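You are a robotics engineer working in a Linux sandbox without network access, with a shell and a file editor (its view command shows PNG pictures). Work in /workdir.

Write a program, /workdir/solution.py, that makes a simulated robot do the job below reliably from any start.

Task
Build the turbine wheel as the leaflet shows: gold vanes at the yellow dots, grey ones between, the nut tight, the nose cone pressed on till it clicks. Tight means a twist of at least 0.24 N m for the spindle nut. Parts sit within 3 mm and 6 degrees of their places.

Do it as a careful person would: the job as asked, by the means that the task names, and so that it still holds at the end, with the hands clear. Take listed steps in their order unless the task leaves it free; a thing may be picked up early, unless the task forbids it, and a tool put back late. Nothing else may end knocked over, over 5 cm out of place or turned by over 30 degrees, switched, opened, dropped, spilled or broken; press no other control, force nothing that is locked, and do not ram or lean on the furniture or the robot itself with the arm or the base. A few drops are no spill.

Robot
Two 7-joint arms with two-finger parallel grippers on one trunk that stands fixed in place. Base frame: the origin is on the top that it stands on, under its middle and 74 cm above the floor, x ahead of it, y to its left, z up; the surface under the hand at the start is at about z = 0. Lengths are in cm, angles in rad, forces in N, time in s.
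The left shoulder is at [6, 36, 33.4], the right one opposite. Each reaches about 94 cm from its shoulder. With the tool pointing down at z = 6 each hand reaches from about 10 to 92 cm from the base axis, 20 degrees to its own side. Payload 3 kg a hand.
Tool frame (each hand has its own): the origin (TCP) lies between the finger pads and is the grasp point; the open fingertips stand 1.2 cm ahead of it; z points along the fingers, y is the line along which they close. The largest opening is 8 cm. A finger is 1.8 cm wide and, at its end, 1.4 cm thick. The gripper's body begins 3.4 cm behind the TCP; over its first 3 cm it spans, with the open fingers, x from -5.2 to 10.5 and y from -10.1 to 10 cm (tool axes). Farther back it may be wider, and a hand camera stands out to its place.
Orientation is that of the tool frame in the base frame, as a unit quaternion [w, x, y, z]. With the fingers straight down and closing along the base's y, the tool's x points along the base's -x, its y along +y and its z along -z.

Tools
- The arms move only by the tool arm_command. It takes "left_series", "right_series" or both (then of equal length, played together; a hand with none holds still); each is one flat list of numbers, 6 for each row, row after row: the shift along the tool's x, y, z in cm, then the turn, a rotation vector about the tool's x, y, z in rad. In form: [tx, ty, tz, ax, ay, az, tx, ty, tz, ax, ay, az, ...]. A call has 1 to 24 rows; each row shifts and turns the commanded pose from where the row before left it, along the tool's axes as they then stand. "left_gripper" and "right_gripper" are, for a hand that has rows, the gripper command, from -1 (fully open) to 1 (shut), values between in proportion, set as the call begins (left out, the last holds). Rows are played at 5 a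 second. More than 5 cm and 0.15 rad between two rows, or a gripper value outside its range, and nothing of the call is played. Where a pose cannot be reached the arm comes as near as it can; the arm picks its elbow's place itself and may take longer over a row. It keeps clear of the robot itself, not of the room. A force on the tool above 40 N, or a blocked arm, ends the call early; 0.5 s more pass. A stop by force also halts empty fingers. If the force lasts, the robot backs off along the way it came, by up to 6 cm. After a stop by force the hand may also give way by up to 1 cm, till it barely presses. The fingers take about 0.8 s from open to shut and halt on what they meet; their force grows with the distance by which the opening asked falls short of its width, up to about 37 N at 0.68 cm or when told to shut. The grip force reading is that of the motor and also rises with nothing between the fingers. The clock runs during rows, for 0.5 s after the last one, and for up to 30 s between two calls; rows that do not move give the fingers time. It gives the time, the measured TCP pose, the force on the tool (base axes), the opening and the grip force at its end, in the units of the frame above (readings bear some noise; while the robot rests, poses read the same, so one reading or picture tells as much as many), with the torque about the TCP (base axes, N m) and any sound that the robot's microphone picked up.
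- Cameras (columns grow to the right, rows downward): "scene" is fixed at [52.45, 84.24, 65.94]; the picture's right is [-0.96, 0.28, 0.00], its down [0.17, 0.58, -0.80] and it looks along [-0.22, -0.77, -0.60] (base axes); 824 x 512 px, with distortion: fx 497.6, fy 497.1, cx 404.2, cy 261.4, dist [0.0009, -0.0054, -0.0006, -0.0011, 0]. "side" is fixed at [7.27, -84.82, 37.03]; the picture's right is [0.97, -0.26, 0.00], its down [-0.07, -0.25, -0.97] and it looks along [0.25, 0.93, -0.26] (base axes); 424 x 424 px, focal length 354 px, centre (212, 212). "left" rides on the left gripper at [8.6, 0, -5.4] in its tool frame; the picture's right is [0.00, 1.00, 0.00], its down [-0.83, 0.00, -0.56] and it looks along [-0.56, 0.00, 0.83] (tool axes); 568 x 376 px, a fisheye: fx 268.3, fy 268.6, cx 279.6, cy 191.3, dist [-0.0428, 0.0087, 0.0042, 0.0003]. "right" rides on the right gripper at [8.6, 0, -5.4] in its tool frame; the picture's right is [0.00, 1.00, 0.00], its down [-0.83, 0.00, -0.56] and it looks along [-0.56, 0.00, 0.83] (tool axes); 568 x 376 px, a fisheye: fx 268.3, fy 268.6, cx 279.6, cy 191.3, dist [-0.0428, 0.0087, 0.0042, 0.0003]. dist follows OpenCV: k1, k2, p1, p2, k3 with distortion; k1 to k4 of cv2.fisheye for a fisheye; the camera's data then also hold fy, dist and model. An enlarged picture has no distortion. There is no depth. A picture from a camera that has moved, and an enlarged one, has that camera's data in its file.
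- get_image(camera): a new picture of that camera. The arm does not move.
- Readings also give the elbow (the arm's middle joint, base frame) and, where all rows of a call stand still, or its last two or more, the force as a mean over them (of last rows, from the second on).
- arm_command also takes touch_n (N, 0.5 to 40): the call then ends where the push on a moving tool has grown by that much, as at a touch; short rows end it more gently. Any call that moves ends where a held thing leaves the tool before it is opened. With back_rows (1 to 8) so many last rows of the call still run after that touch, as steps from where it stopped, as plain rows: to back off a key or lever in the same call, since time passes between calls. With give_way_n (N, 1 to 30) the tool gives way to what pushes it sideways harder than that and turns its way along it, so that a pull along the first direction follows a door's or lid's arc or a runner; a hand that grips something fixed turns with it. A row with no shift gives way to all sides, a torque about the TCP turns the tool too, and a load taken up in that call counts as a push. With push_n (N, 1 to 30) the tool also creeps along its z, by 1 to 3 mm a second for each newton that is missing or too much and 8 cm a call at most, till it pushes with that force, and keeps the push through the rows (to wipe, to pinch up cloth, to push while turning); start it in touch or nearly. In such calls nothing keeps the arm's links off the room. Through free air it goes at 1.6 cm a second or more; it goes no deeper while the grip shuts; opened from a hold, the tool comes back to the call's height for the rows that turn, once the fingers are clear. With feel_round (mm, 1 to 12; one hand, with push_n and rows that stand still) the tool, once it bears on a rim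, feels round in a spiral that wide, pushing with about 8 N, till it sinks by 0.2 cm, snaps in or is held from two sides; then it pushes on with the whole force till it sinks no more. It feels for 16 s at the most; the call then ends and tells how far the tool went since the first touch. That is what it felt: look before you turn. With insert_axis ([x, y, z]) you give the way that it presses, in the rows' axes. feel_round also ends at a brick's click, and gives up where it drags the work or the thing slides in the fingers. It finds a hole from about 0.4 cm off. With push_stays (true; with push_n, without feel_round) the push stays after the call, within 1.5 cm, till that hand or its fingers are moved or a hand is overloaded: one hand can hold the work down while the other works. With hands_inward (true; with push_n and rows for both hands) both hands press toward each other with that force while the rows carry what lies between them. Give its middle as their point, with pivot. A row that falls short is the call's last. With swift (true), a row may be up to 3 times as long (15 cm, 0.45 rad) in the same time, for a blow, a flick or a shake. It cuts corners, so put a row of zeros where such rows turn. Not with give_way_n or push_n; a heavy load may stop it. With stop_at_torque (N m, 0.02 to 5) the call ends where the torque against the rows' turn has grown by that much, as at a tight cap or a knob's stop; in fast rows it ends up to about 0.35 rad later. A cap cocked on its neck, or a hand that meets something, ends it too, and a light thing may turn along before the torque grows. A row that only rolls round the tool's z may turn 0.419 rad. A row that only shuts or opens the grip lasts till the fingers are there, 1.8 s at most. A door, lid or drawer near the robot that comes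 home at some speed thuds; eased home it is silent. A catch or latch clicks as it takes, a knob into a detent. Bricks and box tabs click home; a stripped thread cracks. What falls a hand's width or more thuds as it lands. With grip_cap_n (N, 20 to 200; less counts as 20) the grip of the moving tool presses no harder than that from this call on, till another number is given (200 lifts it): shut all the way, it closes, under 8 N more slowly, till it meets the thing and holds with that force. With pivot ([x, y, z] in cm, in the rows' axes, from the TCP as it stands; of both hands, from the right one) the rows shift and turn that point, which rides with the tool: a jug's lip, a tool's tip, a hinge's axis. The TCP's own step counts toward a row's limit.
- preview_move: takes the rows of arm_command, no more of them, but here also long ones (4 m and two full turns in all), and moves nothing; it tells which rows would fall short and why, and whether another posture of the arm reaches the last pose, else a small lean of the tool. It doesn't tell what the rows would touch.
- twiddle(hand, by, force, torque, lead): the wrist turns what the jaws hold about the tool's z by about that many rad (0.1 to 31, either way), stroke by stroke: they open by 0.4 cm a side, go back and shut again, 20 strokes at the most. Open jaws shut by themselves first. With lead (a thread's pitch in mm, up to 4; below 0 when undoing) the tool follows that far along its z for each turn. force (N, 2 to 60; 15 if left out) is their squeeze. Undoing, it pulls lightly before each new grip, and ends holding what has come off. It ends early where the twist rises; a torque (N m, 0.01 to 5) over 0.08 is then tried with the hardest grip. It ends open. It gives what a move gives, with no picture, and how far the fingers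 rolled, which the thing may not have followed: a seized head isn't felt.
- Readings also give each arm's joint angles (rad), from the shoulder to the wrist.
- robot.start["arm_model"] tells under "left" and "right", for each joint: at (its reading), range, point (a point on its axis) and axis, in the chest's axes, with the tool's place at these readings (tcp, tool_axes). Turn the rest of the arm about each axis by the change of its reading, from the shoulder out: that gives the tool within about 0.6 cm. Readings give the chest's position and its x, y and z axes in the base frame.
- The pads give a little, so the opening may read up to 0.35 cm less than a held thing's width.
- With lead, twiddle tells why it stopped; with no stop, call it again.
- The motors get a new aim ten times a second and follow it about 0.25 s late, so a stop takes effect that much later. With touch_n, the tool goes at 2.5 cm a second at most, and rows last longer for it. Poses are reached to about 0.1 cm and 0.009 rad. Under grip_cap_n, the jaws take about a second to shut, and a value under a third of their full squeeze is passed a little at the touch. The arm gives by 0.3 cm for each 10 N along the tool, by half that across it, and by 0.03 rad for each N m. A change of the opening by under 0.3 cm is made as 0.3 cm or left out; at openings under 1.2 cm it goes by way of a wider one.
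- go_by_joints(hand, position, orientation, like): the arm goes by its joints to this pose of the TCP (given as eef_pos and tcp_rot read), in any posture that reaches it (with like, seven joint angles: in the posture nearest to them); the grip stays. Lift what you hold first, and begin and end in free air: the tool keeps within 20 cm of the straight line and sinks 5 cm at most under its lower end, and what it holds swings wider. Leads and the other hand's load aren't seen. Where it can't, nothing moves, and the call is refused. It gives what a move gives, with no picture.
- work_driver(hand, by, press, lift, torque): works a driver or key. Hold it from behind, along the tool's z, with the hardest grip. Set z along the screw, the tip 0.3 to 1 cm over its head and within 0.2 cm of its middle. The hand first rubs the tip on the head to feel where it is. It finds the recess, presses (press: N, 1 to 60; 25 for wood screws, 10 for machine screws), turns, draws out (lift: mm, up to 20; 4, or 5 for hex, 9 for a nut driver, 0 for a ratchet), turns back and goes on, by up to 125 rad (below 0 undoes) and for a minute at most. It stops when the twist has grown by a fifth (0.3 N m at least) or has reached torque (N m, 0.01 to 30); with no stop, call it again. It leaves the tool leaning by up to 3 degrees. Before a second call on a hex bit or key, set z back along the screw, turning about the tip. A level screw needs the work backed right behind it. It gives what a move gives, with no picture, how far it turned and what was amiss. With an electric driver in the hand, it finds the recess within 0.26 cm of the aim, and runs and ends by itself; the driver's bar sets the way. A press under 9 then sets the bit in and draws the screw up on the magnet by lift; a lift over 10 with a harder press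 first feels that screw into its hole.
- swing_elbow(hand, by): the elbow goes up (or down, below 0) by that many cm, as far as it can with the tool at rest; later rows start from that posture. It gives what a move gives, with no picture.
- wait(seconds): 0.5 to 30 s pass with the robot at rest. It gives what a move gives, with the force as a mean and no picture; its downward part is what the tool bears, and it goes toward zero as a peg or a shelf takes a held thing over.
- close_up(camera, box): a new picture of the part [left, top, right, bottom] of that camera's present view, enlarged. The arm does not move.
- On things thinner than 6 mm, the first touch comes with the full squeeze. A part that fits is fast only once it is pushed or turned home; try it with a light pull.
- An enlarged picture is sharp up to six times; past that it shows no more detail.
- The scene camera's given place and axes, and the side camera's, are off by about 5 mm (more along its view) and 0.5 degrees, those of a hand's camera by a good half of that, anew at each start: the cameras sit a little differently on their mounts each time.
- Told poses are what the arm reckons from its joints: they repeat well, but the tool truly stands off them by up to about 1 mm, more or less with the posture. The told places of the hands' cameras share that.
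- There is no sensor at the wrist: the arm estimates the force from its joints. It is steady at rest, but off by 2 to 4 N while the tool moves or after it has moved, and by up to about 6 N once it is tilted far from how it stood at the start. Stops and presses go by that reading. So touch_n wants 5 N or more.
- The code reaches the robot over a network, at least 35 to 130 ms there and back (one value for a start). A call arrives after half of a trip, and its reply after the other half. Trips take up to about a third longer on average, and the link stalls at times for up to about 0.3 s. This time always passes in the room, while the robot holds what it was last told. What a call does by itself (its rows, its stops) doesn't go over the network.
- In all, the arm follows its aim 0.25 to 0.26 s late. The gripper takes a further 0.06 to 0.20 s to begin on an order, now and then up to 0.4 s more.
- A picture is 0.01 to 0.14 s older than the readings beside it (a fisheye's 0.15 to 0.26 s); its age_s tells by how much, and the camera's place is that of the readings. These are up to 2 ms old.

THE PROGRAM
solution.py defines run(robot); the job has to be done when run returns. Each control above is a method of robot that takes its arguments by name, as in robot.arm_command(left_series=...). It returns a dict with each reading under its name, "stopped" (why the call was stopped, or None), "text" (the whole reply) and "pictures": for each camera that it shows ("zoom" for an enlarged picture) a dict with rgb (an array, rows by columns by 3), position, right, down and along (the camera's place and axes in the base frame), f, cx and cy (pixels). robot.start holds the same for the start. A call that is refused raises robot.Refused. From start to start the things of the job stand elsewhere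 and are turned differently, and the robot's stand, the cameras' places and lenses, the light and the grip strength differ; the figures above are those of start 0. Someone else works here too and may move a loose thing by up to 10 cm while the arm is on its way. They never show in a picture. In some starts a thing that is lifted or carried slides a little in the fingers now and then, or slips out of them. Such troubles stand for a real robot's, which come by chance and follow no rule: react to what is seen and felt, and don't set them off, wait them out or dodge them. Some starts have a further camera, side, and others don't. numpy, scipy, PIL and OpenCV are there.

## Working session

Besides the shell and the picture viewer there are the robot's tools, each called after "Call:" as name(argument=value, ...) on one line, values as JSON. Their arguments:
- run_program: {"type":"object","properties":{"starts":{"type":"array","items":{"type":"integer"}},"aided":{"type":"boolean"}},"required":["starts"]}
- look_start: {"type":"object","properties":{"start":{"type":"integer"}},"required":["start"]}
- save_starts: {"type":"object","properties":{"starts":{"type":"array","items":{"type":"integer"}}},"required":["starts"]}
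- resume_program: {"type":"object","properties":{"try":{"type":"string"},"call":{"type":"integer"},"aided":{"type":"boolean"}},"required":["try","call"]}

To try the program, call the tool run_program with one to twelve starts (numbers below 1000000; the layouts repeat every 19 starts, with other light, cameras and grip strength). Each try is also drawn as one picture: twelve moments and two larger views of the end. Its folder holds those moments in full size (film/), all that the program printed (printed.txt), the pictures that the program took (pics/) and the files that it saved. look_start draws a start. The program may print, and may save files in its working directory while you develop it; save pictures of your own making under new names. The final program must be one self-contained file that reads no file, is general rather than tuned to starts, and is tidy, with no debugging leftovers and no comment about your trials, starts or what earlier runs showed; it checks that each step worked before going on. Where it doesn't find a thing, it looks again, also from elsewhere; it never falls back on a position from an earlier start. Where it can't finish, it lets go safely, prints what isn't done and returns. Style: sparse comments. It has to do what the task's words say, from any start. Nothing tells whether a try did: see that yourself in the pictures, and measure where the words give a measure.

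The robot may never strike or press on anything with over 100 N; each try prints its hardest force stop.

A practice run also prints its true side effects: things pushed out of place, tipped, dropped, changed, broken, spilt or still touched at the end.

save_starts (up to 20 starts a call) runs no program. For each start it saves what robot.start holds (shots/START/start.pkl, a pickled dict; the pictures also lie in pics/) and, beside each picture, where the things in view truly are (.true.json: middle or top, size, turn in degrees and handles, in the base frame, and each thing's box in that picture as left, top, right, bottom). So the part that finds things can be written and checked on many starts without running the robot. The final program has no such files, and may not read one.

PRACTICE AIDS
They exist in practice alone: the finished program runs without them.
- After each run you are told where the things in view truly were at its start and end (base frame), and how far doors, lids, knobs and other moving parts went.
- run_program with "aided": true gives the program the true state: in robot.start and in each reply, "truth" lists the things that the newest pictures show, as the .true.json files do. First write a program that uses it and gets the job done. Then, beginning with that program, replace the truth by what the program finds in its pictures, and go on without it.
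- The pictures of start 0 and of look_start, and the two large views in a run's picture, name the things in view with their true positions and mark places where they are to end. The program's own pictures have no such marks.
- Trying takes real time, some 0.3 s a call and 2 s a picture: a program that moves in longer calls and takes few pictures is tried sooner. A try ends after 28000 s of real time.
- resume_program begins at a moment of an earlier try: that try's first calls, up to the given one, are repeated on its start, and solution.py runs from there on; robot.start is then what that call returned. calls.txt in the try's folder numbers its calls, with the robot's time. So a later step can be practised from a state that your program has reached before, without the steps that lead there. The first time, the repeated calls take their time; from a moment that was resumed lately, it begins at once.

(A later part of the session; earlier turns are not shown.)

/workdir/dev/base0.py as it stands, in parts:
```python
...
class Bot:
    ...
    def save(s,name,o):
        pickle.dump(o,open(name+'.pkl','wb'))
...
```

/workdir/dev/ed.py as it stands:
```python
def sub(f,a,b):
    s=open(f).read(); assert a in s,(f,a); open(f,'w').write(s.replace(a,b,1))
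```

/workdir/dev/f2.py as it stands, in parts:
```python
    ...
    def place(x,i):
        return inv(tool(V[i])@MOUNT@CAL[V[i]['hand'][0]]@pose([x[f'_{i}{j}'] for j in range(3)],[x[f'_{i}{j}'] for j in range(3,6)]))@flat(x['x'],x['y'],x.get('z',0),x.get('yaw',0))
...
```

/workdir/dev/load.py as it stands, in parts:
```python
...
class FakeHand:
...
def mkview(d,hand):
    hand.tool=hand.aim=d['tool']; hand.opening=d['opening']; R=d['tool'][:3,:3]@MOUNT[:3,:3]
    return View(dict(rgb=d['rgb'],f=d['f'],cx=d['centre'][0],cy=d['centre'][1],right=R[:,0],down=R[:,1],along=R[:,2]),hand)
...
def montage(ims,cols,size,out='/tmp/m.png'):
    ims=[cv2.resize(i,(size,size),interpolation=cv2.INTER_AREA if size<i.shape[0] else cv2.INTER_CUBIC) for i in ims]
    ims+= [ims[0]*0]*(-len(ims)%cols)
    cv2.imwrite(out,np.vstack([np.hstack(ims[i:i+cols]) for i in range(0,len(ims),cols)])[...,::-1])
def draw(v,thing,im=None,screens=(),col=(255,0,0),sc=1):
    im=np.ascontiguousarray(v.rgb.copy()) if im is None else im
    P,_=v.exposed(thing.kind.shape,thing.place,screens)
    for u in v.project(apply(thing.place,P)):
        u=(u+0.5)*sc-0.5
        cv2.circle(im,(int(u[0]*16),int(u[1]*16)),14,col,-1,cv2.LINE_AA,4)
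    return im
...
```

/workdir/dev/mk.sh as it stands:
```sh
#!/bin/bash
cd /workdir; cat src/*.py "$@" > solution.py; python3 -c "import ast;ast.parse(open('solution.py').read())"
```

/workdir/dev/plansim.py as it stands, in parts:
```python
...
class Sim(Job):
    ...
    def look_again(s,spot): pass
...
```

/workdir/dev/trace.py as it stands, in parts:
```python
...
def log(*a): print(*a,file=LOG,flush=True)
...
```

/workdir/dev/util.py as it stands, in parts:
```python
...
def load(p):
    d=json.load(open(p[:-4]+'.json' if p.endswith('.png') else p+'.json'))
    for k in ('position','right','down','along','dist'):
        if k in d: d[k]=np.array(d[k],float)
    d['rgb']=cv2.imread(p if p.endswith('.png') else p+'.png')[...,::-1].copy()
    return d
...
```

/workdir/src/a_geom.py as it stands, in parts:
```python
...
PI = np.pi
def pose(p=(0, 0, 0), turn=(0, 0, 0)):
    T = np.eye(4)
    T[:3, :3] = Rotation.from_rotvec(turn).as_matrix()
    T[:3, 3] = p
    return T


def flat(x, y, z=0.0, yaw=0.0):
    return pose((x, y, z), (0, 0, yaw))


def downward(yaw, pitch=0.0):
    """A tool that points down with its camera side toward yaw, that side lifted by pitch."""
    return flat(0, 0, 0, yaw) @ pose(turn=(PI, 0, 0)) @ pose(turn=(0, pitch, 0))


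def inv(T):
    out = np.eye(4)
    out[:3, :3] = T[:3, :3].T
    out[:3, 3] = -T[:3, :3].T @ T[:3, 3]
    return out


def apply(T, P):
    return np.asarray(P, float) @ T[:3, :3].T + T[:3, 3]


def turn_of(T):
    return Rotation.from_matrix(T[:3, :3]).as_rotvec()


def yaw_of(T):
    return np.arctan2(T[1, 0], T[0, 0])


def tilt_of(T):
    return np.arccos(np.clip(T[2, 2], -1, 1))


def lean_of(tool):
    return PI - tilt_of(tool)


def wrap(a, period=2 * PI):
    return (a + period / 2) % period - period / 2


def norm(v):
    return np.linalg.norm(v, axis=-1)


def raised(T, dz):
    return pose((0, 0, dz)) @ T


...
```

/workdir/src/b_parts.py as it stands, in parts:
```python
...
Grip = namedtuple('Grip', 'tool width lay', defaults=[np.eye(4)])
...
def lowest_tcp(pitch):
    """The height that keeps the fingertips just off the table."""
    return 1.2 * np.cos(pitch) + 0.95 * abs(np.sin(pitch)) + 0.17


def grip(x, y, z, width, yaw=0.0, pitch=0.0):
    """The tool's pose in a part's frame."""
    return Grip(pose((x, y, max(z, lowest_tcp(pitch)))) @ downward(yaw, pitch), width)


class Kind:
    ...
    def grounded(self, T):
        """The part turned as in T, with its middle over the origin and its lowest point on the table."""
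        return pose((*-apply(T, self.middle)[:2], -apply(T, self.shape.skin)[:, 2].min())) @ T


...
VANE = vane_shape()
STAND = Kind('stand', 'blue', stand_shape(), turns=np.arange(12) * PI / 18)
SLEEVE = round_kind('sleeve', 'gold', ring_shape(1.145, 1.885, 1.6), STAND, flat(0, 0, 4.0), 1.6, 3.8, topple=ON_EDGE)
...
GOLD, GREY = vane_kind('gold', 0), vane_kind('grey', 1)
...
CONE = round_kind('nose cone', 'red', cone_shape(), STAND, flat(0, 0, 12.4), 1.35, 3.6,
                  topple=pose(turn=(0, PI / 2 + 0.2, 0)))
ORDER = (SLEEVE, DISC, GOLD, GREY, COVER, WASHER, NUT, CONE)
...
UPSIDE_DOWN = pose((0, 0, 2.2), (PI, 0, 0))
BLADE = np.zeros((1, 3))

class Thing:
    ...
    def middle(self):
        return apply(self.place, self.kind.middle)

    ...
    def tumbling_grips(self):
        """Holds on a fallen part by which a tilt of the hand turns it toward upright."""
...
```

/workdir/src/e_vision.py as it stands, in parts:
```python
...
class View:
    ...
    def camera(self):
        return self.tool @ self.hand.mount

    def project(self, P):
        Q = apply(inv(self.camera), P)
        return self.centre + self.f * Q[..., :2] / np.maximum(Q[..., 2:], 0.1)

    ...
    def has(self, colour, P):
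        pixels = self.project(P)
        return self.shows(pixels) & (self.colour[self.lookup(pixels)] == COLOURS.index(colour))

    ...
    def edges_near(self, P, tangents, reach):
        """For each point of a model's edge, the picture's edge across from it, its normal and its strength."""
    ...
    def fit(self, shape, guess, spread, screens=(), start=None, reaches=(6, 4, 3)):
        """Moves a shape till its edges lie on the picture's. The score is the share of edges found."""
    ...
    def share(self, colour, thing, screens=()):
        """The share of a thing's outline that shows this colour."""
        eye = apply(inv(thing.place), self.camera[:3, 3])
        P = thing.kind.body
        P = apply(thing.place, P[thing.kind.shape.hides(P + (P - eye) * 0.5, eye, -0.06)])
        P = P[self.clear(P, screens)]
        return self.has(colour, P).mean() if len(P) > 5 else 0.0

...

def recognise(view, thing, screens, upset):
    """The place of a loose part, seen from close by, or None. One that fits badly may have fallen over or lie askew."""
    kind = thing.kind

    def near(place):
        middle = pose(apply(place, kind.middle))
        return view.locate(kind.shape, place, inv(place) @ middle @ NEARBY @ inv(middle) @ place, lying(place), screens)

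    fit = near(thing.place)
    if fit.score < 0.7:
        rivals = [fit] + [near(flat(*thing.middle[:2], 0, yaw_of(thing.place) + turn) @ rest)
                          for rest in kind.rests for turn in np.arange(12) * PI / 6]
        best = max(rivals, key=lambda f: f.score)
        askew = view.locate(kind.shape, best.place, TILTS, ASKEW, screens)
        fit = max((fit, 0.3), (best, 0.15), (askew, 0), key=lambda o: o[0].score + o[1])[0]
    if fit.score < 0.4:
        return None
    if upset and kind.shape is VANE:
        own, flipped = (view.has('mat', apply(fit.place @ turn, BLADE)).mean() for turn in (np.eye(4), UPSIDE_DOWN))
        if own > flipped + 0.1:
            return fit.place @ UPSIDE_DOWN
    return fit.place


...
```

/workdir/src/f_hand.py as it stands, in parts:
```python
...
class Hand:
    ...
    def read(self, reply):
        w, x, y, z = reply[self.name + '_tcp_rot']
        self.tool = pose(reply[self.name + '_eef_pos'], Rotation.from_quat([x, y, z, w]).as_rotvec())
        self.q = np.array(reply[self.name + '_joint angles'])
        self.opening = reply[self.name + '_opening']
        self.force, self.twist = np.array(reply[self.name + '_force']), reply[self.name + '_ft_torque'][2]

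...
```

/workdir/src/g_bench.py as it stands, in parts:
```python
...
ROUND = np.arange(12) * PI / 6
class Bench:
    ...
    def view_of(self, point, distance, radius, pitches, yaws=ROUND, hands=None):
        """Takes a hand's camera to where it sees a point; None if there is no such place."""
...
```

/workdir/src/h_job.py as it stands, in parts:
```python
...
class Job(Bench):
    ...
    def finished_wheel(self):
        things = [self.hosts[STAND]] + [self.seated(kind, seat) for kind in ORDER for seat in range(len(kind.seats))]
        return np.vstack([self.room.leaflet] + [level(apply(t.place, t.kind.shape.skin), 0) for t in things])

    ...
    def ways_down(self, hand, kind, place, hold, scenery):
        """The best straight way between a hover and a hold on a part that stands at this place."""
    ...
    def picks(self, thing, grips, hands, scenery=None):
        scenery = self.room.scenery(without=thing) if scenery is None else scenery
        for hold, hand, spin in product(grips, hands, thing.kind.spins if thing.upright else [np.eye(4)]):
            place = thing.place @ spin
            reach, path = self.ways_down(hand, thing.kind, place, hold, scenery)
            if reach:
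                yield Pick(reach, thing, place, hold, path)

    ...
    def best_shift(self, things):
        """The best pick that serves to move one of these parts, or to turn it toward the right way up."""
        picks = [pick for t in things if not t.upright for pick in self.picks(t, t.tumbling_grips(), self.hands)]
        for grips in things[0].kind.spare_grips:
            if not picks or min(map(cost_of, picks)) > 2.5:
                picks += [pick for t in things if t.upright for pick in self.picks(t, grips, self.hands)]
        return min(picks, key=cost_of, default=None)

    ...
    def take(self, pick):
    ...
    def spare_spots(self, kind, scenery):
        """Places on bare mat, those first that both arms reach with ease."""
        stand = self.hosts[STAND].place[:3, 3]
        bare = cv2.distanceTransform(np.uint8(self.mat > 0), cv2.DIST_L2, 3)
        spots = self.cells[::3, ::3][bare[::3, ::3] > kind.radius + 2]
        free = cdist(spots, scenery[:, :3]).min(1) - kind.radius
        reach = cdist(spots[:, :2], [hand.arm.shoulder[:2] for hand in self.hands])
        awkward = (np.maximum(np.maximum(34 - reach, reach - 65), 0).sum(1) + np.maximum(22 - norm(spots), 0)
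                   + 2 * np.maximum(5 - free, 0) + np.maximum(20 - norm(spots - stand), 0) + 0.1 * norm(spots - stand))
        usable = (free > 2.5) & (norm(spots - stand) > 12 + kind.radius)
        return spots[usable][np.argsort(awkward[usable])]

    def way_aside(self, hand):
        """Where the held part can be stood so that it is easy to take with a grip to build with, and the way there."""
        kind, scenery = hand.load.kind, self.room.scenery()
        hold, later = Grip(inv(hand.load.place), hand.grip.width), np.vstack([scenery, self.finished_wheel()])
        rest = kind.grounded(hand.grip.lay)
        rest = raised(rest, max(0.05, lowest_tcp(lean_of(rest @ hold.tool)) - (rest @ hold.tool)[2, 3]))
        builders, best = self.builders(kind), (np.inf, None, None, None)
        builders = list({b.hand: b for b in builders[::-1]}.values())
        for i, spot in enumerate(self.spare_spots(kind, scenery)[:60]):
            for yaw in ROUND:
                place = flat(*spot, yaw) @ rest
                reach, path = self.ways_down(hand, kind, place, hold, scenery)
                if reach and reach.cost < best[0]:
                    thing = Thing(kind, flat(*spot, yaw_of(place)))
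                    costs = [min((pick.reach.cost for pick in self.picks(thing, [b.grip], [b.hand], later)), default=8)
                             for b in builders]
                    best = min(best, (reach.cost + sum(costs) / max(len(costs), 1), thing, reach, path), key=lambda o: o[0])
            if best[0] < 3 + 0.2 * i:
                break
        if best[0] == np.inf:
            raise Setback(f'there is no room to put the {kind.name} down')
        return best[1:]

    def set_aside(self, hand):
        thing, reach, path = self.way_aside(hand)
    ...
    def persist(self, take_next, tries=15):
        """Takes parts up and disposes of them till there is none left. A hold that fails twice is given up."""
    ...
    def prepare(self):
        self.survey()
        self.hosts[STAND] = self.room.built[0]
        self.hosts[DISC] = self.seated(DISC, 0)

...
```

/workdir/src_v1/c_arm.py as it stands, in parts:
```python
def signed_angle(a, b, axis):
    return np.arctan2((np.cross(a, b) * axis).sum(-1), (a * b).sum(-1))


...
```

```bash
cd /workdir && cat > /tmp/exp_t.py <<'EOF'

LAB=[]
def force_tumble(job,thing,want):
    kind=thing.kind; G=[]
    x,y,_=thing.place[:3,0]; point=apply(thing.place,(0,0,min(kind.middle[2],1.1)))
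    for turn,(b,a) in product((PI/2,-PI/2),((-0.45,0.9),(0.9,-0.45))):
        tool=pose((*point[:2],max(point[2],lowest_tcp(b))))@downward(np.arctan2(y,x)+turn,b)
        lay=downward(0,a)@inv(tool)@thing.place
        if lay[2,:3]@want>0.8: G.append(Grip(inv(thing.place)@tool,np.ptp(kind.shape.skin[:,0]),pose(turn=turn_of(lay))))
    pick=min(job.picks(thing,G,job.hands),key=cost_of); job.take(pick); h=pick.reach.hand
    t,reach,path=job.way_aside(h); job.way_aside=lambda h:(t,reach,path); held=h.load.place; job.set_aside(h); del job.way_aside
    P=path[-1]@held; ax=np.cross(P[:3,:3]@want,[0,0,1]); R=pose(turn=ax/norm(ax)*np.arcsin(norm(ax)))@pose(turn=turn_of(P))
    t.place=flat(*apply(P,kind.middle)[:2])@kind.grounded(R); return t
def around(job,t,tag):
    for dy,p in [(PI/2,-0.3),(PI/2,0.1),(PI/2,0.38),(-PI/2,0.1),(-PI/2,-0.3),(0,0),(PI,0)]:
        v=job.view_of(t.middle,19,5,[p],[yaw_of(t.place)+dy])
        if v:
            pl=recognise(v,t,job.room.built,False)
            if pl is not None: t.place=pl; LAB.append((tag,v.n,pl))
def _run(robot):
    job=Job(robot); job.prepare()
    try:
        t=min((t for t in job.room.loose if t.kind is GOLD),key=lambda t:norm(t.middle[:2]-(35,28.6)))
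        around(job,t,'up')
        t=force_tumble(job,t,np.array([0,1.0,0])); around(job,t,'side')
        t=force_tumble(job,t,np.array([0,0,-1.0])); around(job,t,'down')
        t=force_tumble(job,t,np.array([0,-1.0,0])); around(job,t,'side2')
        pickle.dump(LAB,open('lab.pkl','wb'))
        for kind in (CONE,SLEEVE):
            t=next(t for t in job.room.loose if t.kind is kind); force_tumble(job,t,np.array([0,1.0,0]))
        job.upset|={GOLD,CONE,SLEEVE}
        def fix():
            log('loose fallen',[(t.kind.name,t.middle) for t in job.room.loose if not t.upright])
            for t in job.room.loose:
                if not t.upright: job.take(job.best_shift([t])); return True
        job.persist(fix,4)
    finally: pickle.dump(LAB,open('lab.pkl','wb'))
EOF
dev/mk.sh dev/trace.py /tmp/exp_t.py
```

```text
(no output)
```

Call:
run_program(starts=[0])

```text
start 0: the program ran to its end; ended at 157 s after 94 calls; force stops 0; side effects: none; picture: runs/029_start0/film.png
truly, at the start (base frame, cm): brass sleeve middle [45.7, 44.4, 0.8], turned -49.0 degrees; turbine disc middle [47.7, 18.6, 2.1], turned 90.0 degrees; gold turbine vane middle [23.7, 4.4, 1.1], turned 67.0 degrees; grey turbine vane middle [24.1, 18.2, 1.1], turned 117.0 degrees; gold turbine vane middle [30.2, 15.6, 1.1], turned 81.0 degrees; grey turbine vane middle [36.1, 14.3, 1.1], turned 101.0 degrees; gold turbine vane middle [35.0, 28.6, 1.1], turned 54.0 degrees; grey turbine vane middle [11.5, 15.5, 1.1], turned 126.0 degrees; gold turbine vane middle [18.1, -10.5, 1.1], turned -117.0 degrees; grey turbine vane middle [25.9, -5.8, 1.1], turned -109.0 degrees; gold turbine vane middle [47.4, -5.1, 1.1], turned -127.0 degrees; grey turbine vane middle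 [33.4, -13.5, 1.1], turned -56.0 degrees; gold turbine vane middle [30.4, -24.6, 1.1], turned -128.0 degrees; grey turbine vane middle [37.2, -29.1, 1.1], turned -86.0 degrees; cover plate middle [47.4, -20.4, 1.0], turned -8.0 degrees; thick washer middle [13.0, -18.9, 0.5], turned -145.0 degrees
truly, at the end (base frame, cm): brass sleeve middle [45.7, 44.4, 0.8], turned -49.0 degrees; turbine disc middle [47.7, 18.6, 2.1], turned 90.0 degrees; gold turbine vane middle [23.7, 4.4, 1.1], turned 67.0 degrees; grey turbine vane middle [24.1, 18.2, 1.1], turned 117.0 degrees; gold turbine vane middle [30.2, 15.6, 1.1], turned 81.0 degrees; grey turbine vane middle [36.1, 14.3, 1.1], turned 101.0 degrees; gold turbine vane middle [28.2, 33.8, 1.1], turned 50.0 degrees; grey turbine vane middle [11.5, 15.5, 1.1], turned 126.0 degrees; gold turbine vane middle [18.1, -10.5, 1.1], turned -117.0 degrees; grey turbine vane middle [25.9, -5.8, 1.1], turned -109.0 degrees; gold turbine vane middle [47.4, -5.1, 1.1], turned -127.0 degrees; grey turbine vane middle [33.4, -13.5, 1.1], turned -56.0 degrees; gold turbine vane middle [30.4, -24.6, 1.1], turned -128.0 degrees; grey turbine vane middle [37.2, -29.1, 1.1], turned -86.0 degrees; cover plate middle [47.4, -20.4, 1.0], turned -8.0 degrees; thick washer middle [13.0, -18.9, 0.5], turned -145.0 degrees
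Traceback (most recent call last):
  File "solution.py", line 1640, in run
    try: _run(robot)
         ~~~~^^^^^^^
  File "solution.py", line 1667, in _run
    t=force_tumble(job,t,np.array([0,1.0,0])); around(job,t,'side')
  File "solution.py", line 1652, in force_tumble
    pick=min(job.picks(thing,G,job.hands),key=cost_of); job.take(pick); h=pick.reach.hand
                                                        ~~~~~~~~^^^^^^
  File "solution.py", line 1572, in g
    r=f(self,*a,**k)
  File "solution.py", line 1283, in take
    raise self.lost(kind, thing.middle, 'was missed by the fingers')
<run_path>.Setback: the gold vane was missed by the fingers
```

```bash
cd /workdir && grep -A22 "== take" runs/029_start0/trace.txt | cut -c1-170; python3 - <<'EOF'
exec(open('dev/ed.py').read())
sub('/tmp/exp_t.py',"        around(job,t,'up')\n        t=force_tumble(job,t,np.array([0,1.0,0])); around(job,t,'side')","""        around(job,t,'up')
        try: t=force_tumble(job,t,np.array([0,1.0,0]))
        except Setback:
            job.look_again(job.to_check.pop()); t=min((t for t in job.room.loose if t.kind is GOLD),key=lambda t:norm(t.middle[:2]-(35,28.6)))
            t=force_tumble(job,t,np.array([0,1.0,0]))
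        around(job,t,'side')""")
EOF
dev/mk.sh dev/trace.py /tmp/exp_t.py
```

```text
== take [('gold vane', 'left', array([34.962, 28.613]), np.float64(0.45), np.float64(5.48))] cpu 12
  t=132 l arm_com {'left_gripper': np.float64(-0.6950000000000001)} -> [24.7  83.13 36.05] F[ 1.  -0.8  0.2] M0.06 o=6.8 g=0.0  
  go left cost 2.65 q [ 0.275 -0.058  0.105  2.877  2.374  0.161 -2.6  ] park [0]
  t=134 r go_by_j {} -> [36.04 24.59 31.01] F[ 1.  -0.7 -0.4] M-0.02 o=7.99 g=0.1  
  t=138 r go_by_j {} -> [ 65.   -39.72  40.54] F[0.8 0.5 0.8] M-0.04 o=7.99 g=0.1  
  t=141 r go_by_j {} -> [ 21.46 -82.38  45.7 ] F[ 2.3 -1.9  2.2] M-0.07 o=7.99 g=0.0  
  t=144 l go_by_j {} -> [51.85 54.1  26.42] F[2.4 3.9 0.8] M-0.38 o=6.8 g=0.0  
  t=146 l go_by_j {} -> [34.92 28.68  9.66] F[2.  2.  1.2] M-0.17 o=6.8 g=0.1  
  t=147 l wait {'seconds': 0.5} -> [34.95 28.67  9.66] F[1.8 2.  1.2] M-0.17 o=6.8 g=0.0  
 view 20 f=647 tool-aim [ 0.04   0.039 -0.015 -0.004 -0.001  0.003]
   locate grey vane score 0.84 off [-0.029 -0.027  0.027 -0.    -0.     0.008]
  t=148 l arm_com {} -> [34.94 28.57  9.66] F[3.  2.1 0.3] M-0.18 o=6.8 g=0.2  
  t=150 l arm_com {} -> [35.06 28.56  5.72] F[2.2 1.4 2. ] M0.08 o=6.8 g=0.1  
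  t=152 l arm_com {'touch_n': 8} -> [34.99 28.48  1.68] F[2.5 2.5 1.5] M-0.18 o=6.8 g=0.1  
  t=154 l arm_com {'left_gripper': 1.0} -> [34.99 28.48  1.68] F[2.5 2.5 1.4] M-0.19 o=0.0 g=28.4  
  t=155 l arm_com {'left_gripper': np.float64(-0.6950000000000001)} -> [34.98 28.48  1.67] F[2.5 2.5 1.5] M-0.19 o=6.83 g=0.1  
  t=157 l arm_com {} -> [34.96 28.49  9.71] F[2.1 2.  0.4] M-0.23 o=6.83 g=0.1  
!! SETBACK the gold vane was missed by the fingers
Traceback (most recent call last):
  File "solution.py", line 1640, in run
    try: _run(robot)
         ~~~~^^^^^^^
  File "solution.py", line 1667, in _run
```

Call:
run_program(starts=[0])

```text
start 0: the program ran to its end; ended at 240 s after 136 calls; force stops 0; side effects: none; picture: runs/030_start0/film.png
truly, at the start (base frame, cm): brass sleeve middle [45.7, 44.4, 0.8], turned -49.0 degrees; turbine disc middle [47.7, 18.6, 2.1], turned 90.0 degrees; gold turbine vane middle [23.7, 4.4, 1.1], turned 67.0 degrees; grey turbine vane middle [24.1, 18.2, 1.1], turned 117.0 degrees; gold turbine vane middle [30.2, 15.6, 1.1], turned 81.0 degrees; grey turbine vane middle [36.1, 14.3, 1.1], turned 101.0 degrees; gold turbine vane middle [35.0, 28.6, 1.1], turned 54.0 degrees; grey turbine vane middle [11.5, 15.5, 1.1], turned 126.0 degrees; gold turbine vane middle [18.1, -10.5, 1.1], turned -117.0 degrees; grey turbine vane middle [25.9, -5.8, 1.1], turned -109.0 degrees; gold turbine vane middle [47.4, -5.1, 1.1], turned -127.0 degrees; grey turbine vane middle [33.4, -13.5, 1.1], turned -56.0 degrees; gold turbine vane middle [30.4, -24.6, 1.1], turned -128.0 degrees; grey turbine vane middle [37.2, -29.1, 1.1], turned -86.0 degrees; cover plate middle [47.4, -20.4, 1.0], turned -8.0 degrees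; thick washer middle [13.0, -18.9, 0.5], turned -145.0 degrees
truly, at the end (base frame, cm): brass sleeve middle [45.7, 44.4, 0.8], turned -49.0 degrees; turbine disc middle [47.7, 18.6, 2.1], turned 90.0 degrees; gold turbine vane middle [23.7, 4.4, 1.1], turned 67.0 degrees; grey turbine vane middle [24.1, 18.2, 1.1], turned 117.0 degrees; gold turbine vane middle [30.2, 15.6, 1.1], turned 81.0 degrees; grey turbine vane middle [36.1, 14.3, 1.1], turned 101.0 degrees; gold turbine vane middle [13.0, 2.8, 1.2], turned 30.0 degrees; grey turbine vane middle [11.5, 15.5, 1.1], turned 126.0 degrees; gold turbine vane middle [18.1, -10.5, 1.1], turned -117.0 degrees; grey turbine vane middle [25.9, -5.8, 1.1], turned -109.0 degrees; gold turbine vane middle [47.4, -5.1, 1.1], turned -127.0 degrees; grey turbine vane middle [33.4, -13.5, 1.1], turned -56.0 degrees; gold turbine vane middle [30.4, -24.6, 1.1], turned -128.0 degrees; grey turbine vane middle [37.2, -29.1, 1.1], turned -86.0 degrees; cover plate middle [47.4, -20.4, 1.0], turned -8.0 degrees; thick washer middle [13.0, -18.9, 0.5], turned -145.0 degrees
Traceback (most recent call last):
  File "solution.py", line 1640, in run
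    try: _run(robot)
         ~~~~^^^^^^^
  File "solution.py", line 1672, in _run
    t=force_tumble(job,t,np.array([0,0,-1.0])); around(job,t,'down')
  File "solution.py", line 1652, in force_tumble
    pick=min(job.picks(thing,G,job.hands),key=cost_of); job.take(pick); h=pick.reach.hand
ValueError: min() iterable argument is empty
```

```bash
cd /workdir && python3 - <<'EOF'
exec(open('dev/ed.py').read())
sub('src/h_job.py','''        """Places on bare mat, those first that both arms reach with ease."""''','''        """Places on bare mat, the roomy ones that both arms reach with ease first."""''')
sub('src/h_job.py',"spots = self.cells[::3, ::3][bare[::3, ::3] > kind.radius + 2]","spots = self.cells[::4, ::4][bare[::4, ::4] > kind.radius + 2]")
sub('src/h_job.py','''        awkward = (np.maximum(np.maximum(34 - reach, reach - 65), 0).sum(1) + np.maximum(22 - norm(spots), 0)
                   + 2 * np.maximum(5 - free, 0) + np.maximum(20 - norm(spots - stand), 0) + 0.1 * norm(spots - stand))
''','''        lacks = [32 - reach.min(1), 0.3 * (reach.max(1) - 65), 24 - norm(spots), 7 - free, 22 - norm(spots - stand)]
        awkward = np.maximum(lacks, 0).sum(0)
''')
sub('src/h_job.py','''    def way_aside(self, hand):
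        """Where the held part can be stood so that it is easy to take with a grip to build with, and the way there."""
        kind, scenery = hand.load.kind, self.room.scenery()
        hold, later = Grip(inv(hand.load.place), hand.grip.width), np.vstack([scenery, self.finished_wheel()])
        rest = kind.grounded(hand.grip.lay)
        rest = raised(rest, max(0.05, lowest_tcp(lean_of(rest @ hold.tool)) - (rest @ hold.tool)[2, 3]))
        builders, best = self.builders(kind), (np.inf, None, None, None)
        builders = list({b.hand: b for b in builders[::-1]}.values())
        for i, spot in enumerate(self.spare_spots(kind, scenery)[:60]):
            for yaw in ROUND:
                place = flat(*spot, yaw) @ rest
                reach, path = self.ways_down(hand, kind, place, hold, scenery)
                if reach and reach.cost < best[0]:
                    thing = Thing(kind, flat(*spot, yaw_of(place)))
                    costs = [min((pick.reach.cost for pick in self.picks(thing, [b.grip], [b.hand], later)), default=8)
                             for b in builders]
                    best = min(best, (reach.cost + sum(costs) / max(len(costs), 1), thing, reach, path), key=lambda o: o[0])
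            if best[0] < 3 + 0.2 * i:
                break
''','''    def way_aside(self, hand):
        """Where the held part can be stood so that it is easy to take up again, and the way there."""
        kind, scenery = hand.load.kind, self.room.scenery()
        hold, later = Grip(inv(hand.load.place), hand.grip.width), np.vstack([scenery, self.finished_wheel()])
        rest = kind.grounded(hand.grip.lay)
        rest = raised(rest, max(0.05, lowest_tcp(lean_of(rest @ hold.tool)) - (rest @ hold.tool)[2, 3]))
        grips = {b.hand: [b.grip] for b in self.builders(kind)[::-1]}

        def next_cost(thing, taker):
            holds = grips.get(taker, []) if thing.upright else thing.tumbling_grips()
            return min((pick.reach.cost for pick in self.picks(thing, holds, [taker], later)), default=8)

        best = (np.inf, None, None, None)
        for i, spot in enumerate(self.spare_spots(kind, scenery)[:100]):
            for yaw in ROUND:
                place = flat(*spot, yaw) @ rest
                reach, path = self.ways_down(hand, kind, place, hold, scenery)
                if reach and reach.cost < best[0]:
                    thing = Thing(kind, flat(*spot, yaw_of(place)) if tilt_of(place) < 0.5 else place)
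                    costs = [next_cost(thing, taker) for taker in self.hands]
                    best = min(best, (reach.cost + min(costs) + 0.2 * max(costs), thing, reach, path), key=lambda o: o[0])
            if best[0] < 2.5 + 0.1 * i:
                break
''')
EOF
dev/mk.sh dev/trace.py /tmp/exp_t.py
```

```text
(no output)
```

Call:
run_program(starts=[0])

```text
start 0: the program ran to its end; ended at 238 s after 138 calls; force stops 0; side effects: none; picture: runs/031_start0/film.png
truly, at the start (base frame, cm): brass sleeve middle [45.7, 44.4, 0.8], turned -49.0 degrees; turbine disc middle [47.7, 18.6, 2.1], turned 90.0 degrees; gold turbine vane middle [23.7, 4.4, 1.1], turned 67.0 degrees; grey turbine vane middle [24.1, 18.2, 1.1], turned 117.0 degrees; gold turbine vane middle [30.2, 15.6, 1.1], turned 81.0 degrees; grey turbine vane middle [36.1, 14.3, 1.1], turned 101.0 degrees; gold turbine vane middle [35.0, 28.6, 1.1], turned 54.0 degrees; grey turbine vane middle [11.5, 15.5, 1.1], turned 126.0 degrees; gold turbine vane middle [18.1, -10.5, 1.1], turned -117.0 degrees; grey turbine vane middle [25.9, -5.8, 1.1], turned -109.0 degrees; gold turbine vane middle [47.4, -5.1, 1.1], turned -127.0 degrees; grey turbine vane middle [33.4, -13.5, 1.1], turned -56.0 degrees; gold turbine vane middle [30.4, -24.6, 1.1], turned -128.0 degrees; grey turbine vane middle [37.2, -29.1, 1.1], turned -86.0 degrees; cover plate middle [47.4, -20.4, 1.0], turned -8.0 degrees; thick washer middle [13.0, -18.9, 0.5], turned -145.0 degrees
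truly, at the end (base frame, cm): brass sleeve middle [45.7, 44.4, 0.8], turned -49.0 degrees; turbine disc middle [47.7, 18.6, 2.1], turned 90.0 degrees; gold turbine vane middle [23.7, 4.4, 1.1], turned 67.0 degrees; grey turbine vane middle [24.1, 18.2, 1.1], turned 117.0 degrees; gold turbine vane middle [30.2, 15.6, 1.1], turned 81.0 degrees; grey turbine vane middle [36.1, 14.3, 1.1], turned 101.0 degrees; gold turbine vane middle [47.9, -29.6, 1.2], turned -155.0 degrees; grey turbine vane middle [11.5, 15.5, 1.1], turned 126.0 degrees; gold turbine vane middle [18.1, -10.5, 1.1], turned -117.0 degrees; grey turbine vane middle [25.9, -5.8, 1.1], turned -109.0 degrees; gold turbine vane middle [47.4, -5.1, 1.1], turned -127.0 degrees; grey turbine vane middle [33.4, -13.5, 1.1], turned -56.0 degrees; gold turbine vane middle [30.4, -24.6, 1.1], turned -128.0 degrees; grey turbine vane middle [37.2, -29.1, 1.1], turned -86.0 degrees; cover plate middle [47.4, -20.4, 1.0], turned -8.0 degrees; thick washer middle [13.0, -18.9, 0.5], turned -145.0 degrees
Traceback (most recent call last):
  File "solution.py", line 1644, in run
    try: _run(robot)
         ~~~~^^^^^^^
  File "solution.py", line 1676, in _run
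    t=force_tumble(job,t,np.array([0,0,-1.0])); around(job,t,'down')
  File "solution.py", line 1656, in force_tumble
    pick=min(job.picks(thing,G,job.hands),key=cost_of); job.take(pick); h=pick.reach.hand
                                                        ~~~~~~~~^^^^^^
  File "solution.py", line 1576, in g
    r=f(self,*a,**k)
  File "solution.py", line 1261, in take
    raise self.lost(kind, thing.middle, 'is not where it was')
<run_path>.Setback: the gold vane is not where it was
```

```bash
cd /workdir && awk '/== set_aside/,0' runs/031_start0/trace.txt | grep -v "go_by_j\|wait\|^ view" | cut -c1-150 | uniq | head -24; cat >> dev/load.py <<'EOF'
def vof(d):
    h=FakeHand(d['hand']); h.mount=d['mount']; h.mat_tint=d['tint']; return mkview(dict(d,rgb=cv2.imdecode(d['jpg'],1)),h)
KIND={k.name:k for k in (STAND,)+ORDER}
def show(run,idx,cols=4,size=380,which=-1):
    D=pickle.load(open(f'/workdir/runs/{run}/views.pkl','rb')); ims=[]
    for i in idx:
        v=vof(D[i]); im=np.ascontiguousarray(v.rgb.copy())
        for f in D[i]['fits'] if which is None else D[i]['fits'][which:][:1]: draw(v,Thing(KIND[f[1]],f[3]),im)
        cv2.putText(im,str(i),(5,25),0,0.8,(255,255,0),2); ims.append(im)
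    montage(ims,cols,size)
EOF
python3 -c "
exec(open('dev/load.py').read())
D=pickle.load(open('runs/031_start0/views.pkl','rb')); n=len(D); print(n)
show('031_start0',range(n-4,n),4,300,0)"
```

```text
== set_aside ['left'] cpu 13
  go left cost 1.30 q [ 0.981  1.148 -0.081  1.138 -1.198 -0.133 -1.95 ] park [0]
  t=165 l arm_com {} -> [ 47.69 -37.52   5.64] F[3.5 3.8 1.9] M-0.45 o=5.41 g=36.8  
  t=168 l arm_com {'touch_n': 8} -> [ 47.66 -37.47   1.7 ] F[3.  4.8 1.5] M-0.51 o=5.41 g=37.2  
  t=169 l arm_com {'left_gripper': np.float64(-0.6950000000000001)} -> [ 47.66 -37.47   1.7 ] F[2.7 4.4 2.4] M-0.41 o=6.8 g=0.0  
  t=171 l arm_com {} -> [ 47.7  -37.55   9.79] F[4.2 4.8 1.6] M-0.58 o=6.8 g=0.0  
  go right cost 0.57 q [-0.063  0.111 -0.087  2.484  0.353  0.769 -2.525] park [0]
   locate grey vane score 0.79 off [-0.031 -0.045  0.232  0.026 -0.029  0.03 ]
  go right cost 0.62 q [ 0.239 -0.02  -0.226  2.732 -0.245  0.393 -1.825] park [0]
   locate grey vane score 0.77 off [-0.003 -0.026 -0.029 -0.012  0.002  0.003]
  go left cost 0.73 q [ 1.043  0.853  0.011  1.462  0.006  0.446 -3.175] park [0]
   locate grey vane score 0.87 off [ 0.01  -0.021  0.024 -0.005  0.002  0.005]
  go right cost 0.49 q [-0.057  0.07  -0.051  2.577  0.163  0.557  0.825] park [0]
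   locate grey vane score 0.83 off [-0.007 -0.025 -0.067 -0.001  0.004 -0.003]
  go right cost 0.69 q [ 0.056 -0.016 -0.063  2.727 -0.769  0.382  1.775] park [0]
   locate grey vane score 0.83 off [-0.015 -0.018 -0.009  0.001 -0.001  0.001]
  go right cost 0.18 q [-0.027  0.047  0.002  2.622 -0.     0.472 -0.525] park [0]
   locate grey vane score 0.92 off [ 0.005 -0.005  0.05  -0.008 -0.007  0.   ]
  go right cost 1.54 q [ 1.425 -0.269 -1.585  2.68  -0.558  0.526 -3.3  ] park [0]
   locate grey vane score 0.89 off [ 0.078 -0.022  0.009 -0.001  0.003  0.004]
== take [('gold vane', 'right', array([ 47.883, -37.824]), np.float64(0.45), np.float64(5.48))] cpu 16
  t=233 r arm_com {'right_gripper': np.float64(-0.6950000000000001)} -> [ 46.6  -38.56  13.39] F[ 0.8 -0.7  1.1] M0.14 o=6.8 g=0.0  
  go right cost 0.61 q [-0.156  0.223  0.009  2.458  0.5    0.807 -2.625] park [0]
   locate grey vane score 0.01 off [-0.362  0.004  1.48  -0.003  0.354 -0.002]
29
```

View /tmp/m.png

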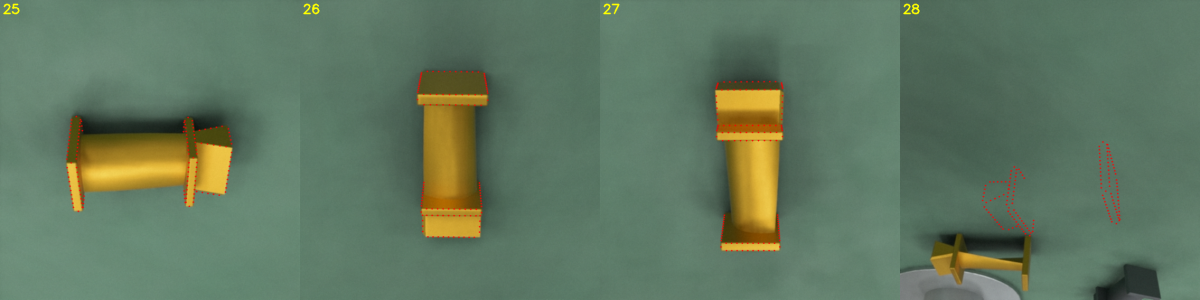

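```bash
cd /workdir && python3 - <<'EOF'
s=open('/tmp/exp_t.py').read()
s=s[:s.index('def _run')]+'''
def tumble2(job,t,want):
    for _ in range(3):
        try: return force_tumble(job,t,np.array(want,float))
        except Setback:
            old=t.place; rest=[x.middle for x in job.room.loose if x is not t]; job.to_check=[]; job.look_again(t.middle)
            new=max((x for x in job.room.loose if x.kind is t.kind and norm(x.middle-t.middle)<12),key=lambda x:min(norm(x.middle-m) for m in rest))
            log('refound',new.upright,t.upright); new.place=flat(*new.middle[:2],0,wrap(yaw_of(new.place)-yaw_of(old),PI))@pose(-t.middle*[1,1,0])@old; t=new
def _run(robot):
    job=Job(robot); job.prepare()
    try:
        t=min((t for t in job.room.loose if t.kind is GOLD),key=lambda t:norm(t.middle[:2]-(35,28.6)))
        around(job,t,'up')
        for tag,want in (('side',(0,1,0)),('down',(0,0,-1)),('side2',(0,-1,0))):
            t=tumble2(job,t,want); around(job,t,tag)
        for kind in (CONE,SLEEVE):
            tumble2(job,next(t for t in job.room.loose if t.kind is kind),(0,1,0))
        job.upset|={GOLD,CONE,SLEEVE}
        def fix():
            log('loose fallen',[(t.kind.name,t.middle) for t in job.room.loose if not t.upright])
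            for t in job.room.loose:
                if not t.upright: job.take(job.best_shift([t])); return True
        job.persist(fix,4)
    finally: pickle.dump(LAB,open('lab.pkl','wb'))
'''
open('/tmp/exp_t.py','w').write(s)
EOF
dev/mk.sh dev/trace.py /tmp/exp_t.py
```

```text
(no output)
```

Call:
run_program(starts=[0])

```text
start 0: the program ran to its end; ended at 600 s after 357 calls; force stops 0; side effects: none; picture: runs/032_start0/film.png
truly, at the start (base frame, cm): brass sleeve middle [45.7, 44.4, 0.8], turned -49.0 degrees; turbine disc middle [47.7, 18.6, 2.1], turned 90.0 degrees; gold turbine vane middle [23.7, 4.4, 1.1], turned 67.0 degrees; grey turbine vane middle [24.1, 18.2, 1.1], turned 117.0 degrees; gold turbine vane middle [30.2, 15.6, 1.1], turned 81.0 degrees; grey turbine vane middle [36.1, 14.3, 1.1], turned 101.0 degrees; gold turbine vane middle [35.0, 28.6, 1.1], turned 54.0 degrees; grey turbine vane middle [11.5, 15.5, 1.1], turned 126.0 degrees; gold turbine vane middle [18.1, -10.5, 1.1], turned -117.0 degrees; grey turbine vane middle [25.9, -5.8, 1.1], turned -109.0 degrees; gold turbine vane middle [47.4, -5.1, 1.1], turned -127.0 degrees; grey turbine vane middle [33.4, -13.5, 1.1], turned -56.0 degrees; gold turbine vane middle [30.4, -24.6, 1.1], turned -128.0 degrees; grey turbine vane middle [37.2, -29.1, 1.1], turned -86.0 degrees; cover plate middle [47.4, -20.4, 1.0], turned -8.0 degrees; thick washer middle [13.0, -18.9, 0.5], turned -145.0 degrees
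truly, at the end (base frame, cm): brass sleeve middle [36.1, 26.0, 0.8], turned 38.0 degrees; turbine disc middle [47.7, 18.6, 2.1], turned 90.0 degrees; gold turbine vane middle [23.7, 4.4, 1.1], turned 67.0 degrees; grey turbine vane middle [24.1, 18.2, 1.1], turned 117.0 degrees; gold turbine vane middle [30.2, 15.6, 1.1], turned 81.0 degrees; grey turbine vane middle [36.1, 14.3, 1.1], turned 101.0 degrees; gold turbine vane middle [48.3, 37.9, 1.1], turned -94.0 degrees; grey turbine vane middle [11.5, 15.5, 1.1], turned 126.0 degrees; gold turbine vane middle [18.1, -10.5, 1.1], turned -117.0 degrees; grey turbine vane middle [25.9, -5.8, 1.1], turned -109.0 degrees; gold turbine vane middle [47.4, -5.1, 1.1], turned -127.0 degrees; grey turbine vane middle [33.4, -13.5, 1.1], turned -56.0 degrees; gold turbine vane middle [30.4, -24.6, 1.1], turned -128.0 degrees; grey turbine vane middle [37.2, -29.1, 1.1], turned -86.0 degrees; cover plate middle [47.4, -20.4, 1.0], turned -8.0 degrees; thick washer middle [13.0, -18.9, 0.5], turned -145.0 degrees
```

```bash
cd /workdir && grep -n "== \|SETBACK\|refound\|loose fallen\|FALLEN\|STOP\|HEARD" runs/032_start0/trace.txt | sed 's/np.float64//g; s/array//g' | sed -E "s/detect ([0-9]+) .*(\('[a-z ]+', [-0-9.]+, [-0-9.]+, 'FALLEN'\)).*/detect \1 \2/" | cut -c1-190 | tail -28; cat > /tmp/carve2.py <<'EOF'
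exec(open('/workdir/dev/load.py').read())
D=pickle.load(open('runs/032_start0/views.pkl','rb')); LAB=pickle.load(open('runs/032_start0/lab.pkl','rb'))
xs=np.array([-0.9,-0.2,0.6,1.4,2.1]); g=np.arange(-1.3,1.301,0.02); Y,Z=np.meshgrid(g,1.1-g)
P=np.stack([np.stack([np.full_like(Y,x),Y,Z],-1) for x in xs]); out=np.zeros(P.shape[:-1]); A=[]
for tag,n,T in LAB:
    v=vof(D[n]); eye=apply(inv(T),v.camera[:3,3]); A.append((tag,round(np.degrees(np.arctan2(eye[1],eye[2]-1.1))),round(T[2,2],1)))
    out+=~v.has('gold',apply(T,P))&v.has('mat',apply(T,P))
print(A); np.save('/tmp/hull.npy',out)
ims=[]
for o in out:
    im=cv2.cvtColor(cv2.resize(np.uint8(255*np.exp(-o/2)),None,fx=2,fy=2),cv2.COLOR_GRAY2BGR)
    for k in range(-2,3): c=int((1.3+k*0.5)/0.02*2+1); im[c,::3]=(0,0,255); im[::3,c]=(0,0,255)
    ims.append(im)
cv2.imwrite('/tmp/m.png',np.hstack(ims))
EOF
python3 /tmp/carve2.py
```

```text
138:== set_aside ['left'] cpu 13
194:== take [('gold vane', 'right', ([ 47.971, -37.867]), (0.45), (5.48))] cpu 16
207:!! SETBACK the gold vane was missed by the fingers
212:   detect 29 ('gold vane', 41.7, -33.4, 'FALLEN')
213:refound False False
214:== take [('gold vane', 'right', ([ 41.709, -33.396]), (0.45), (5.48))] cpu 18
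226:== set_aside ['right'] cpu 20
277:== take [('gold vane', 'left', ([ 40.182, -42.11 ]), (0.45), (5.48))] cpu 22
292:== set_aside ['left'] cpu 23
336:== take [('nose cone', 'left', ([38.998, 36.15 ]), (0.45), (3.57))] cpu 25
348:== set_aside ['left'] cpu 25
358:== take [('sleeve', 'left', ([45.696, 44.427]), (0.45), (3.77))] cpu 26
372:== set_aside ['left'] cpu 27
385:   detect 48 ('gold vane', 52.2, 34.0, 'FALLEN')
390:   detect 49 ('nose cone', 39.6, -41.2, 'FALLEN')
396:   detect 50 ('sleeve', 39.3, 29.5, 'FALLEN')
402:   detect 51 ('nose cone', 39.6, -41.2, 'FALLEN')
403:loose fallen [('nose cone', ([ 39.64 , -41.2  ,   1.512])), ('gold vane', ([52.222, 34.059,  1.205])), ('sleeve', ([39.308, 29.548,  1.839]))]
404:== take [('nose cone', 'left', ([ 39.64, -41.2 ]), (0.45), (3.58))] cpu 41
416:== set_aside ['left'] cpu 41
430:loose fallen [('gold vane', ([52.222, 34.059,  1.205])), ('sleeve', ([39.308, 29.548,  1.839]))]
431:== take [('gold vane', 'left', ([52.222, 34.059]), (0.45), (5.57))] cpu 48
444:== set_aside ['left'] cpu 48
455:   detect 55 ('sleeve', 39.4, 29.6, 'FALLEN')
456:loose fallen [('sleeve', ([39.353, 29.591,  1.873]))]
457:== take [('sleeve', 'left', ([39.353, 29.591]), (0.9), (3.71))] cpu 51
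469:== set_aside ['left'] cpu 52
481:loose fallen []
[('up', 39, np.float64(1.0)), ('up', 15, np.float64(1.0)), ('up', 0, np.float64(1.0)), ('up', -16, np.float64(1.0)), ('up', -39, np.float64(1.0)), ('up', 0, np.float64(1.0)), ('up', 0, np.float64(1.0)), ('side', 131, np.float64(-0.0)), ('side', 107, np.float64(-0.0)), ('side', 90, np.float64(-0.0)), ('side', 75, np.float64(-0.0)), ('side', 52, np.float64(-0.0)), ('side', 90, np.float64(-0.0)), ('side', 91, np.float64(-0.0)), ('down', -141, np.float64(-1.0)), ('down', -165, np.float64(-1.0)), ('down', 180, np.float64(-1.0)), ('down', 165, np.float64(-1.0)), ('down', 143, np.float64(-1.0)), ('down', 180, np.float64(-1.0)), ('down', -180, np.float64(-1.0)), ('side2', -52, np.float64(-0.0)), ('side2', -75, np.float64(-0.0)), ('side2', -91, np.float64(-0.0)), ('side2', -107, np.float64(-0.0)), ('side2', -129, np.float64(0.0)), ('side2', -90, np.float64(-0.0)), ('side2', -90, np.float64(-0.0))]
```

View /tmp/m.png

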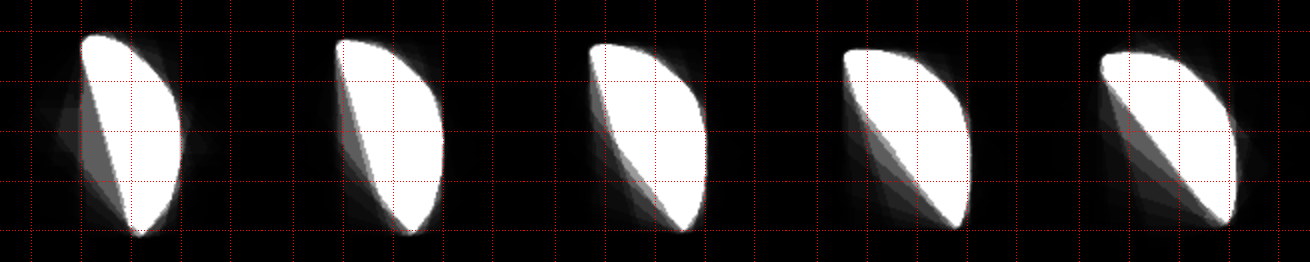

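```bash
cd /workdir && python3 - <<'EOF'
exec(open('dev/ed.py').read())
sub('src/b_parts.py',"BLADE = np.zeros((1, 3))",'''BLADE = np.array([[[x, y, 1.1 + z] for y, z in section] for x, section in (
    (-0.9, [(-0.5, 0.83), (-0.39, 0.96), (0.02, 0.82), (0.41, 0.41), (0.5, -0.04), (0.39, -0.64), (0.09, -1.06)]),
    (2.1, [(-0.79, 0.67), (-0.6, 0.79), (0.01, 0.68), (0.43, 0.26), (0.54, -0.2), (0.57, -0.6), (0.48, -0.93)]))])''')
sub('src/e_vision.py','''    if upset and kind.shape is VANE:
        own, flipped = (view.has('mat', apply(fit.place @ turn, BLADE)).mean() for turn in (np.eye(4), UPSIDE_DOWN))
        if own > flipped + 0.1:
            return fit.place @ UPSIDE_DOWN
    return fit.place
''','''    flipped = fit.place @ UPSIDE_DOWN
    if upset and kind.shape is VANE and blade_match(view, flipped) > blade_match(view, fit.place) + 0.15:
        return flipped
    return fit.place
''')
sub('src/e_vision.py','''def recognise(view''','''def blade_match(view, place):
    """How well the outline of a vane's blade lies on edges of the picture."""
    eye, x = apply(inv(place), view.camera[:3, 3]), np.array([1.0, 0, 0])
    sections = np.linspace(*BLADE, 16)
    across = signed_angle(([0, 0, 1.1] - eye) * (1 - x), (sections - eye) * (1 - x), x)
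    P = apply(place, np.vstack([sections[np.arange(16), k] for k in (across.argmin(1), across.argmax(1))]))
    scale = view.f / norm(eye)
    target, n, strength = view.edges_near(P, np.tile(place[:3, 0], (len(P), 1)), int(0.25 * scale))
    miss = ((view.project(P) - target) * n).sum(1) / scale
    return np.mean(strength * np.exp(-0.5 * (miss / 0.06) ** 2))


def recognise(view''')
EOF
cat > /tmp/bt.py <<'EOF'
exec(open('/workdir/dev/load.py').read())
D=pickle.load(open('runs/032_start0/views.pkl','rb')); LAB=pickle.load(open('runs/032_start0/lab.pkl','rb'))
f=lambda v,T:round(float(blade_match(v,T)-blade_match(v,T@UPSIDE_DOWN)),2)
print([f(vof(D[n]),T) for tag,n,T in LAB])
R={'gold':[],'grey':[]}
for r in sorted(glob.glob('runs/02[3-7]*/views.pkl')):
    for i,d in enumerate(pickle.load(open(r,'rb'))):
        if 'jpg' not in d: continue
        for g in d.get('fits',[]):
            if g[0]=='locate' and 'vane' in g[1] and g[2][2,3]<0.3 and g[4]>0.55 and d['f']>600:
                v=vof(d); R['gold' if v.share('gold',Thing(GOLD,g[3]))>0.5 else 'grey'].append((f(v,g[3]),round(float(g[4]),2)))
for k in R: print(k,len(R[k]),sorted(R[k])[:8],'median',np.median(R[k],0),'min score',sorted(s for _,s in R[k])[:5])
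for i,d in enumerate(D):
    if i>46:
        for g in d['fits']:
            if 'vane' in g[1]: print(i,g[4].round(2),g[3][2,2].round(1),f(vof(d),g[3]))
EOF
python3 /tmp/bt.py
```

```text
[0.67, 0.81, 0.49, 0.26, 0.46, 0.51, 0.53, 0.21, 0.81, 0.55, 0.4, 0.33, 0.6, 0.68, 0.86, 0.81, 0.58, 0.48, 0.51, 0.53, 0.63, 0.22, 0.49, 0.69, 0.36, 0.33, 0.67, 0.71]
gold 61 [(-0.08, 0.61), (0.27, 0.84), (0.31, 0.81), (0.32, 0.81), (0.37, 0.82), (0.37, 0.96), (0.45, 0.97), (0.47, 0.96)] median [0.53 0.95] min score [0.61, 0.81, 0.81, 0.82, 0.82]
grey 23 [(0.15, 0.83), (0.19, 0.88), (0.2, 0.87), (0.34, 0.93), (0.35, 0.84), (0.35, 0.94), (0.35, 0.95), (0.37, 0.81)] median [0.43 0.88] min score [0.7, 0.81, 0.83, 0.84, 0.84]
54 0.82 0.0 -0.54
```

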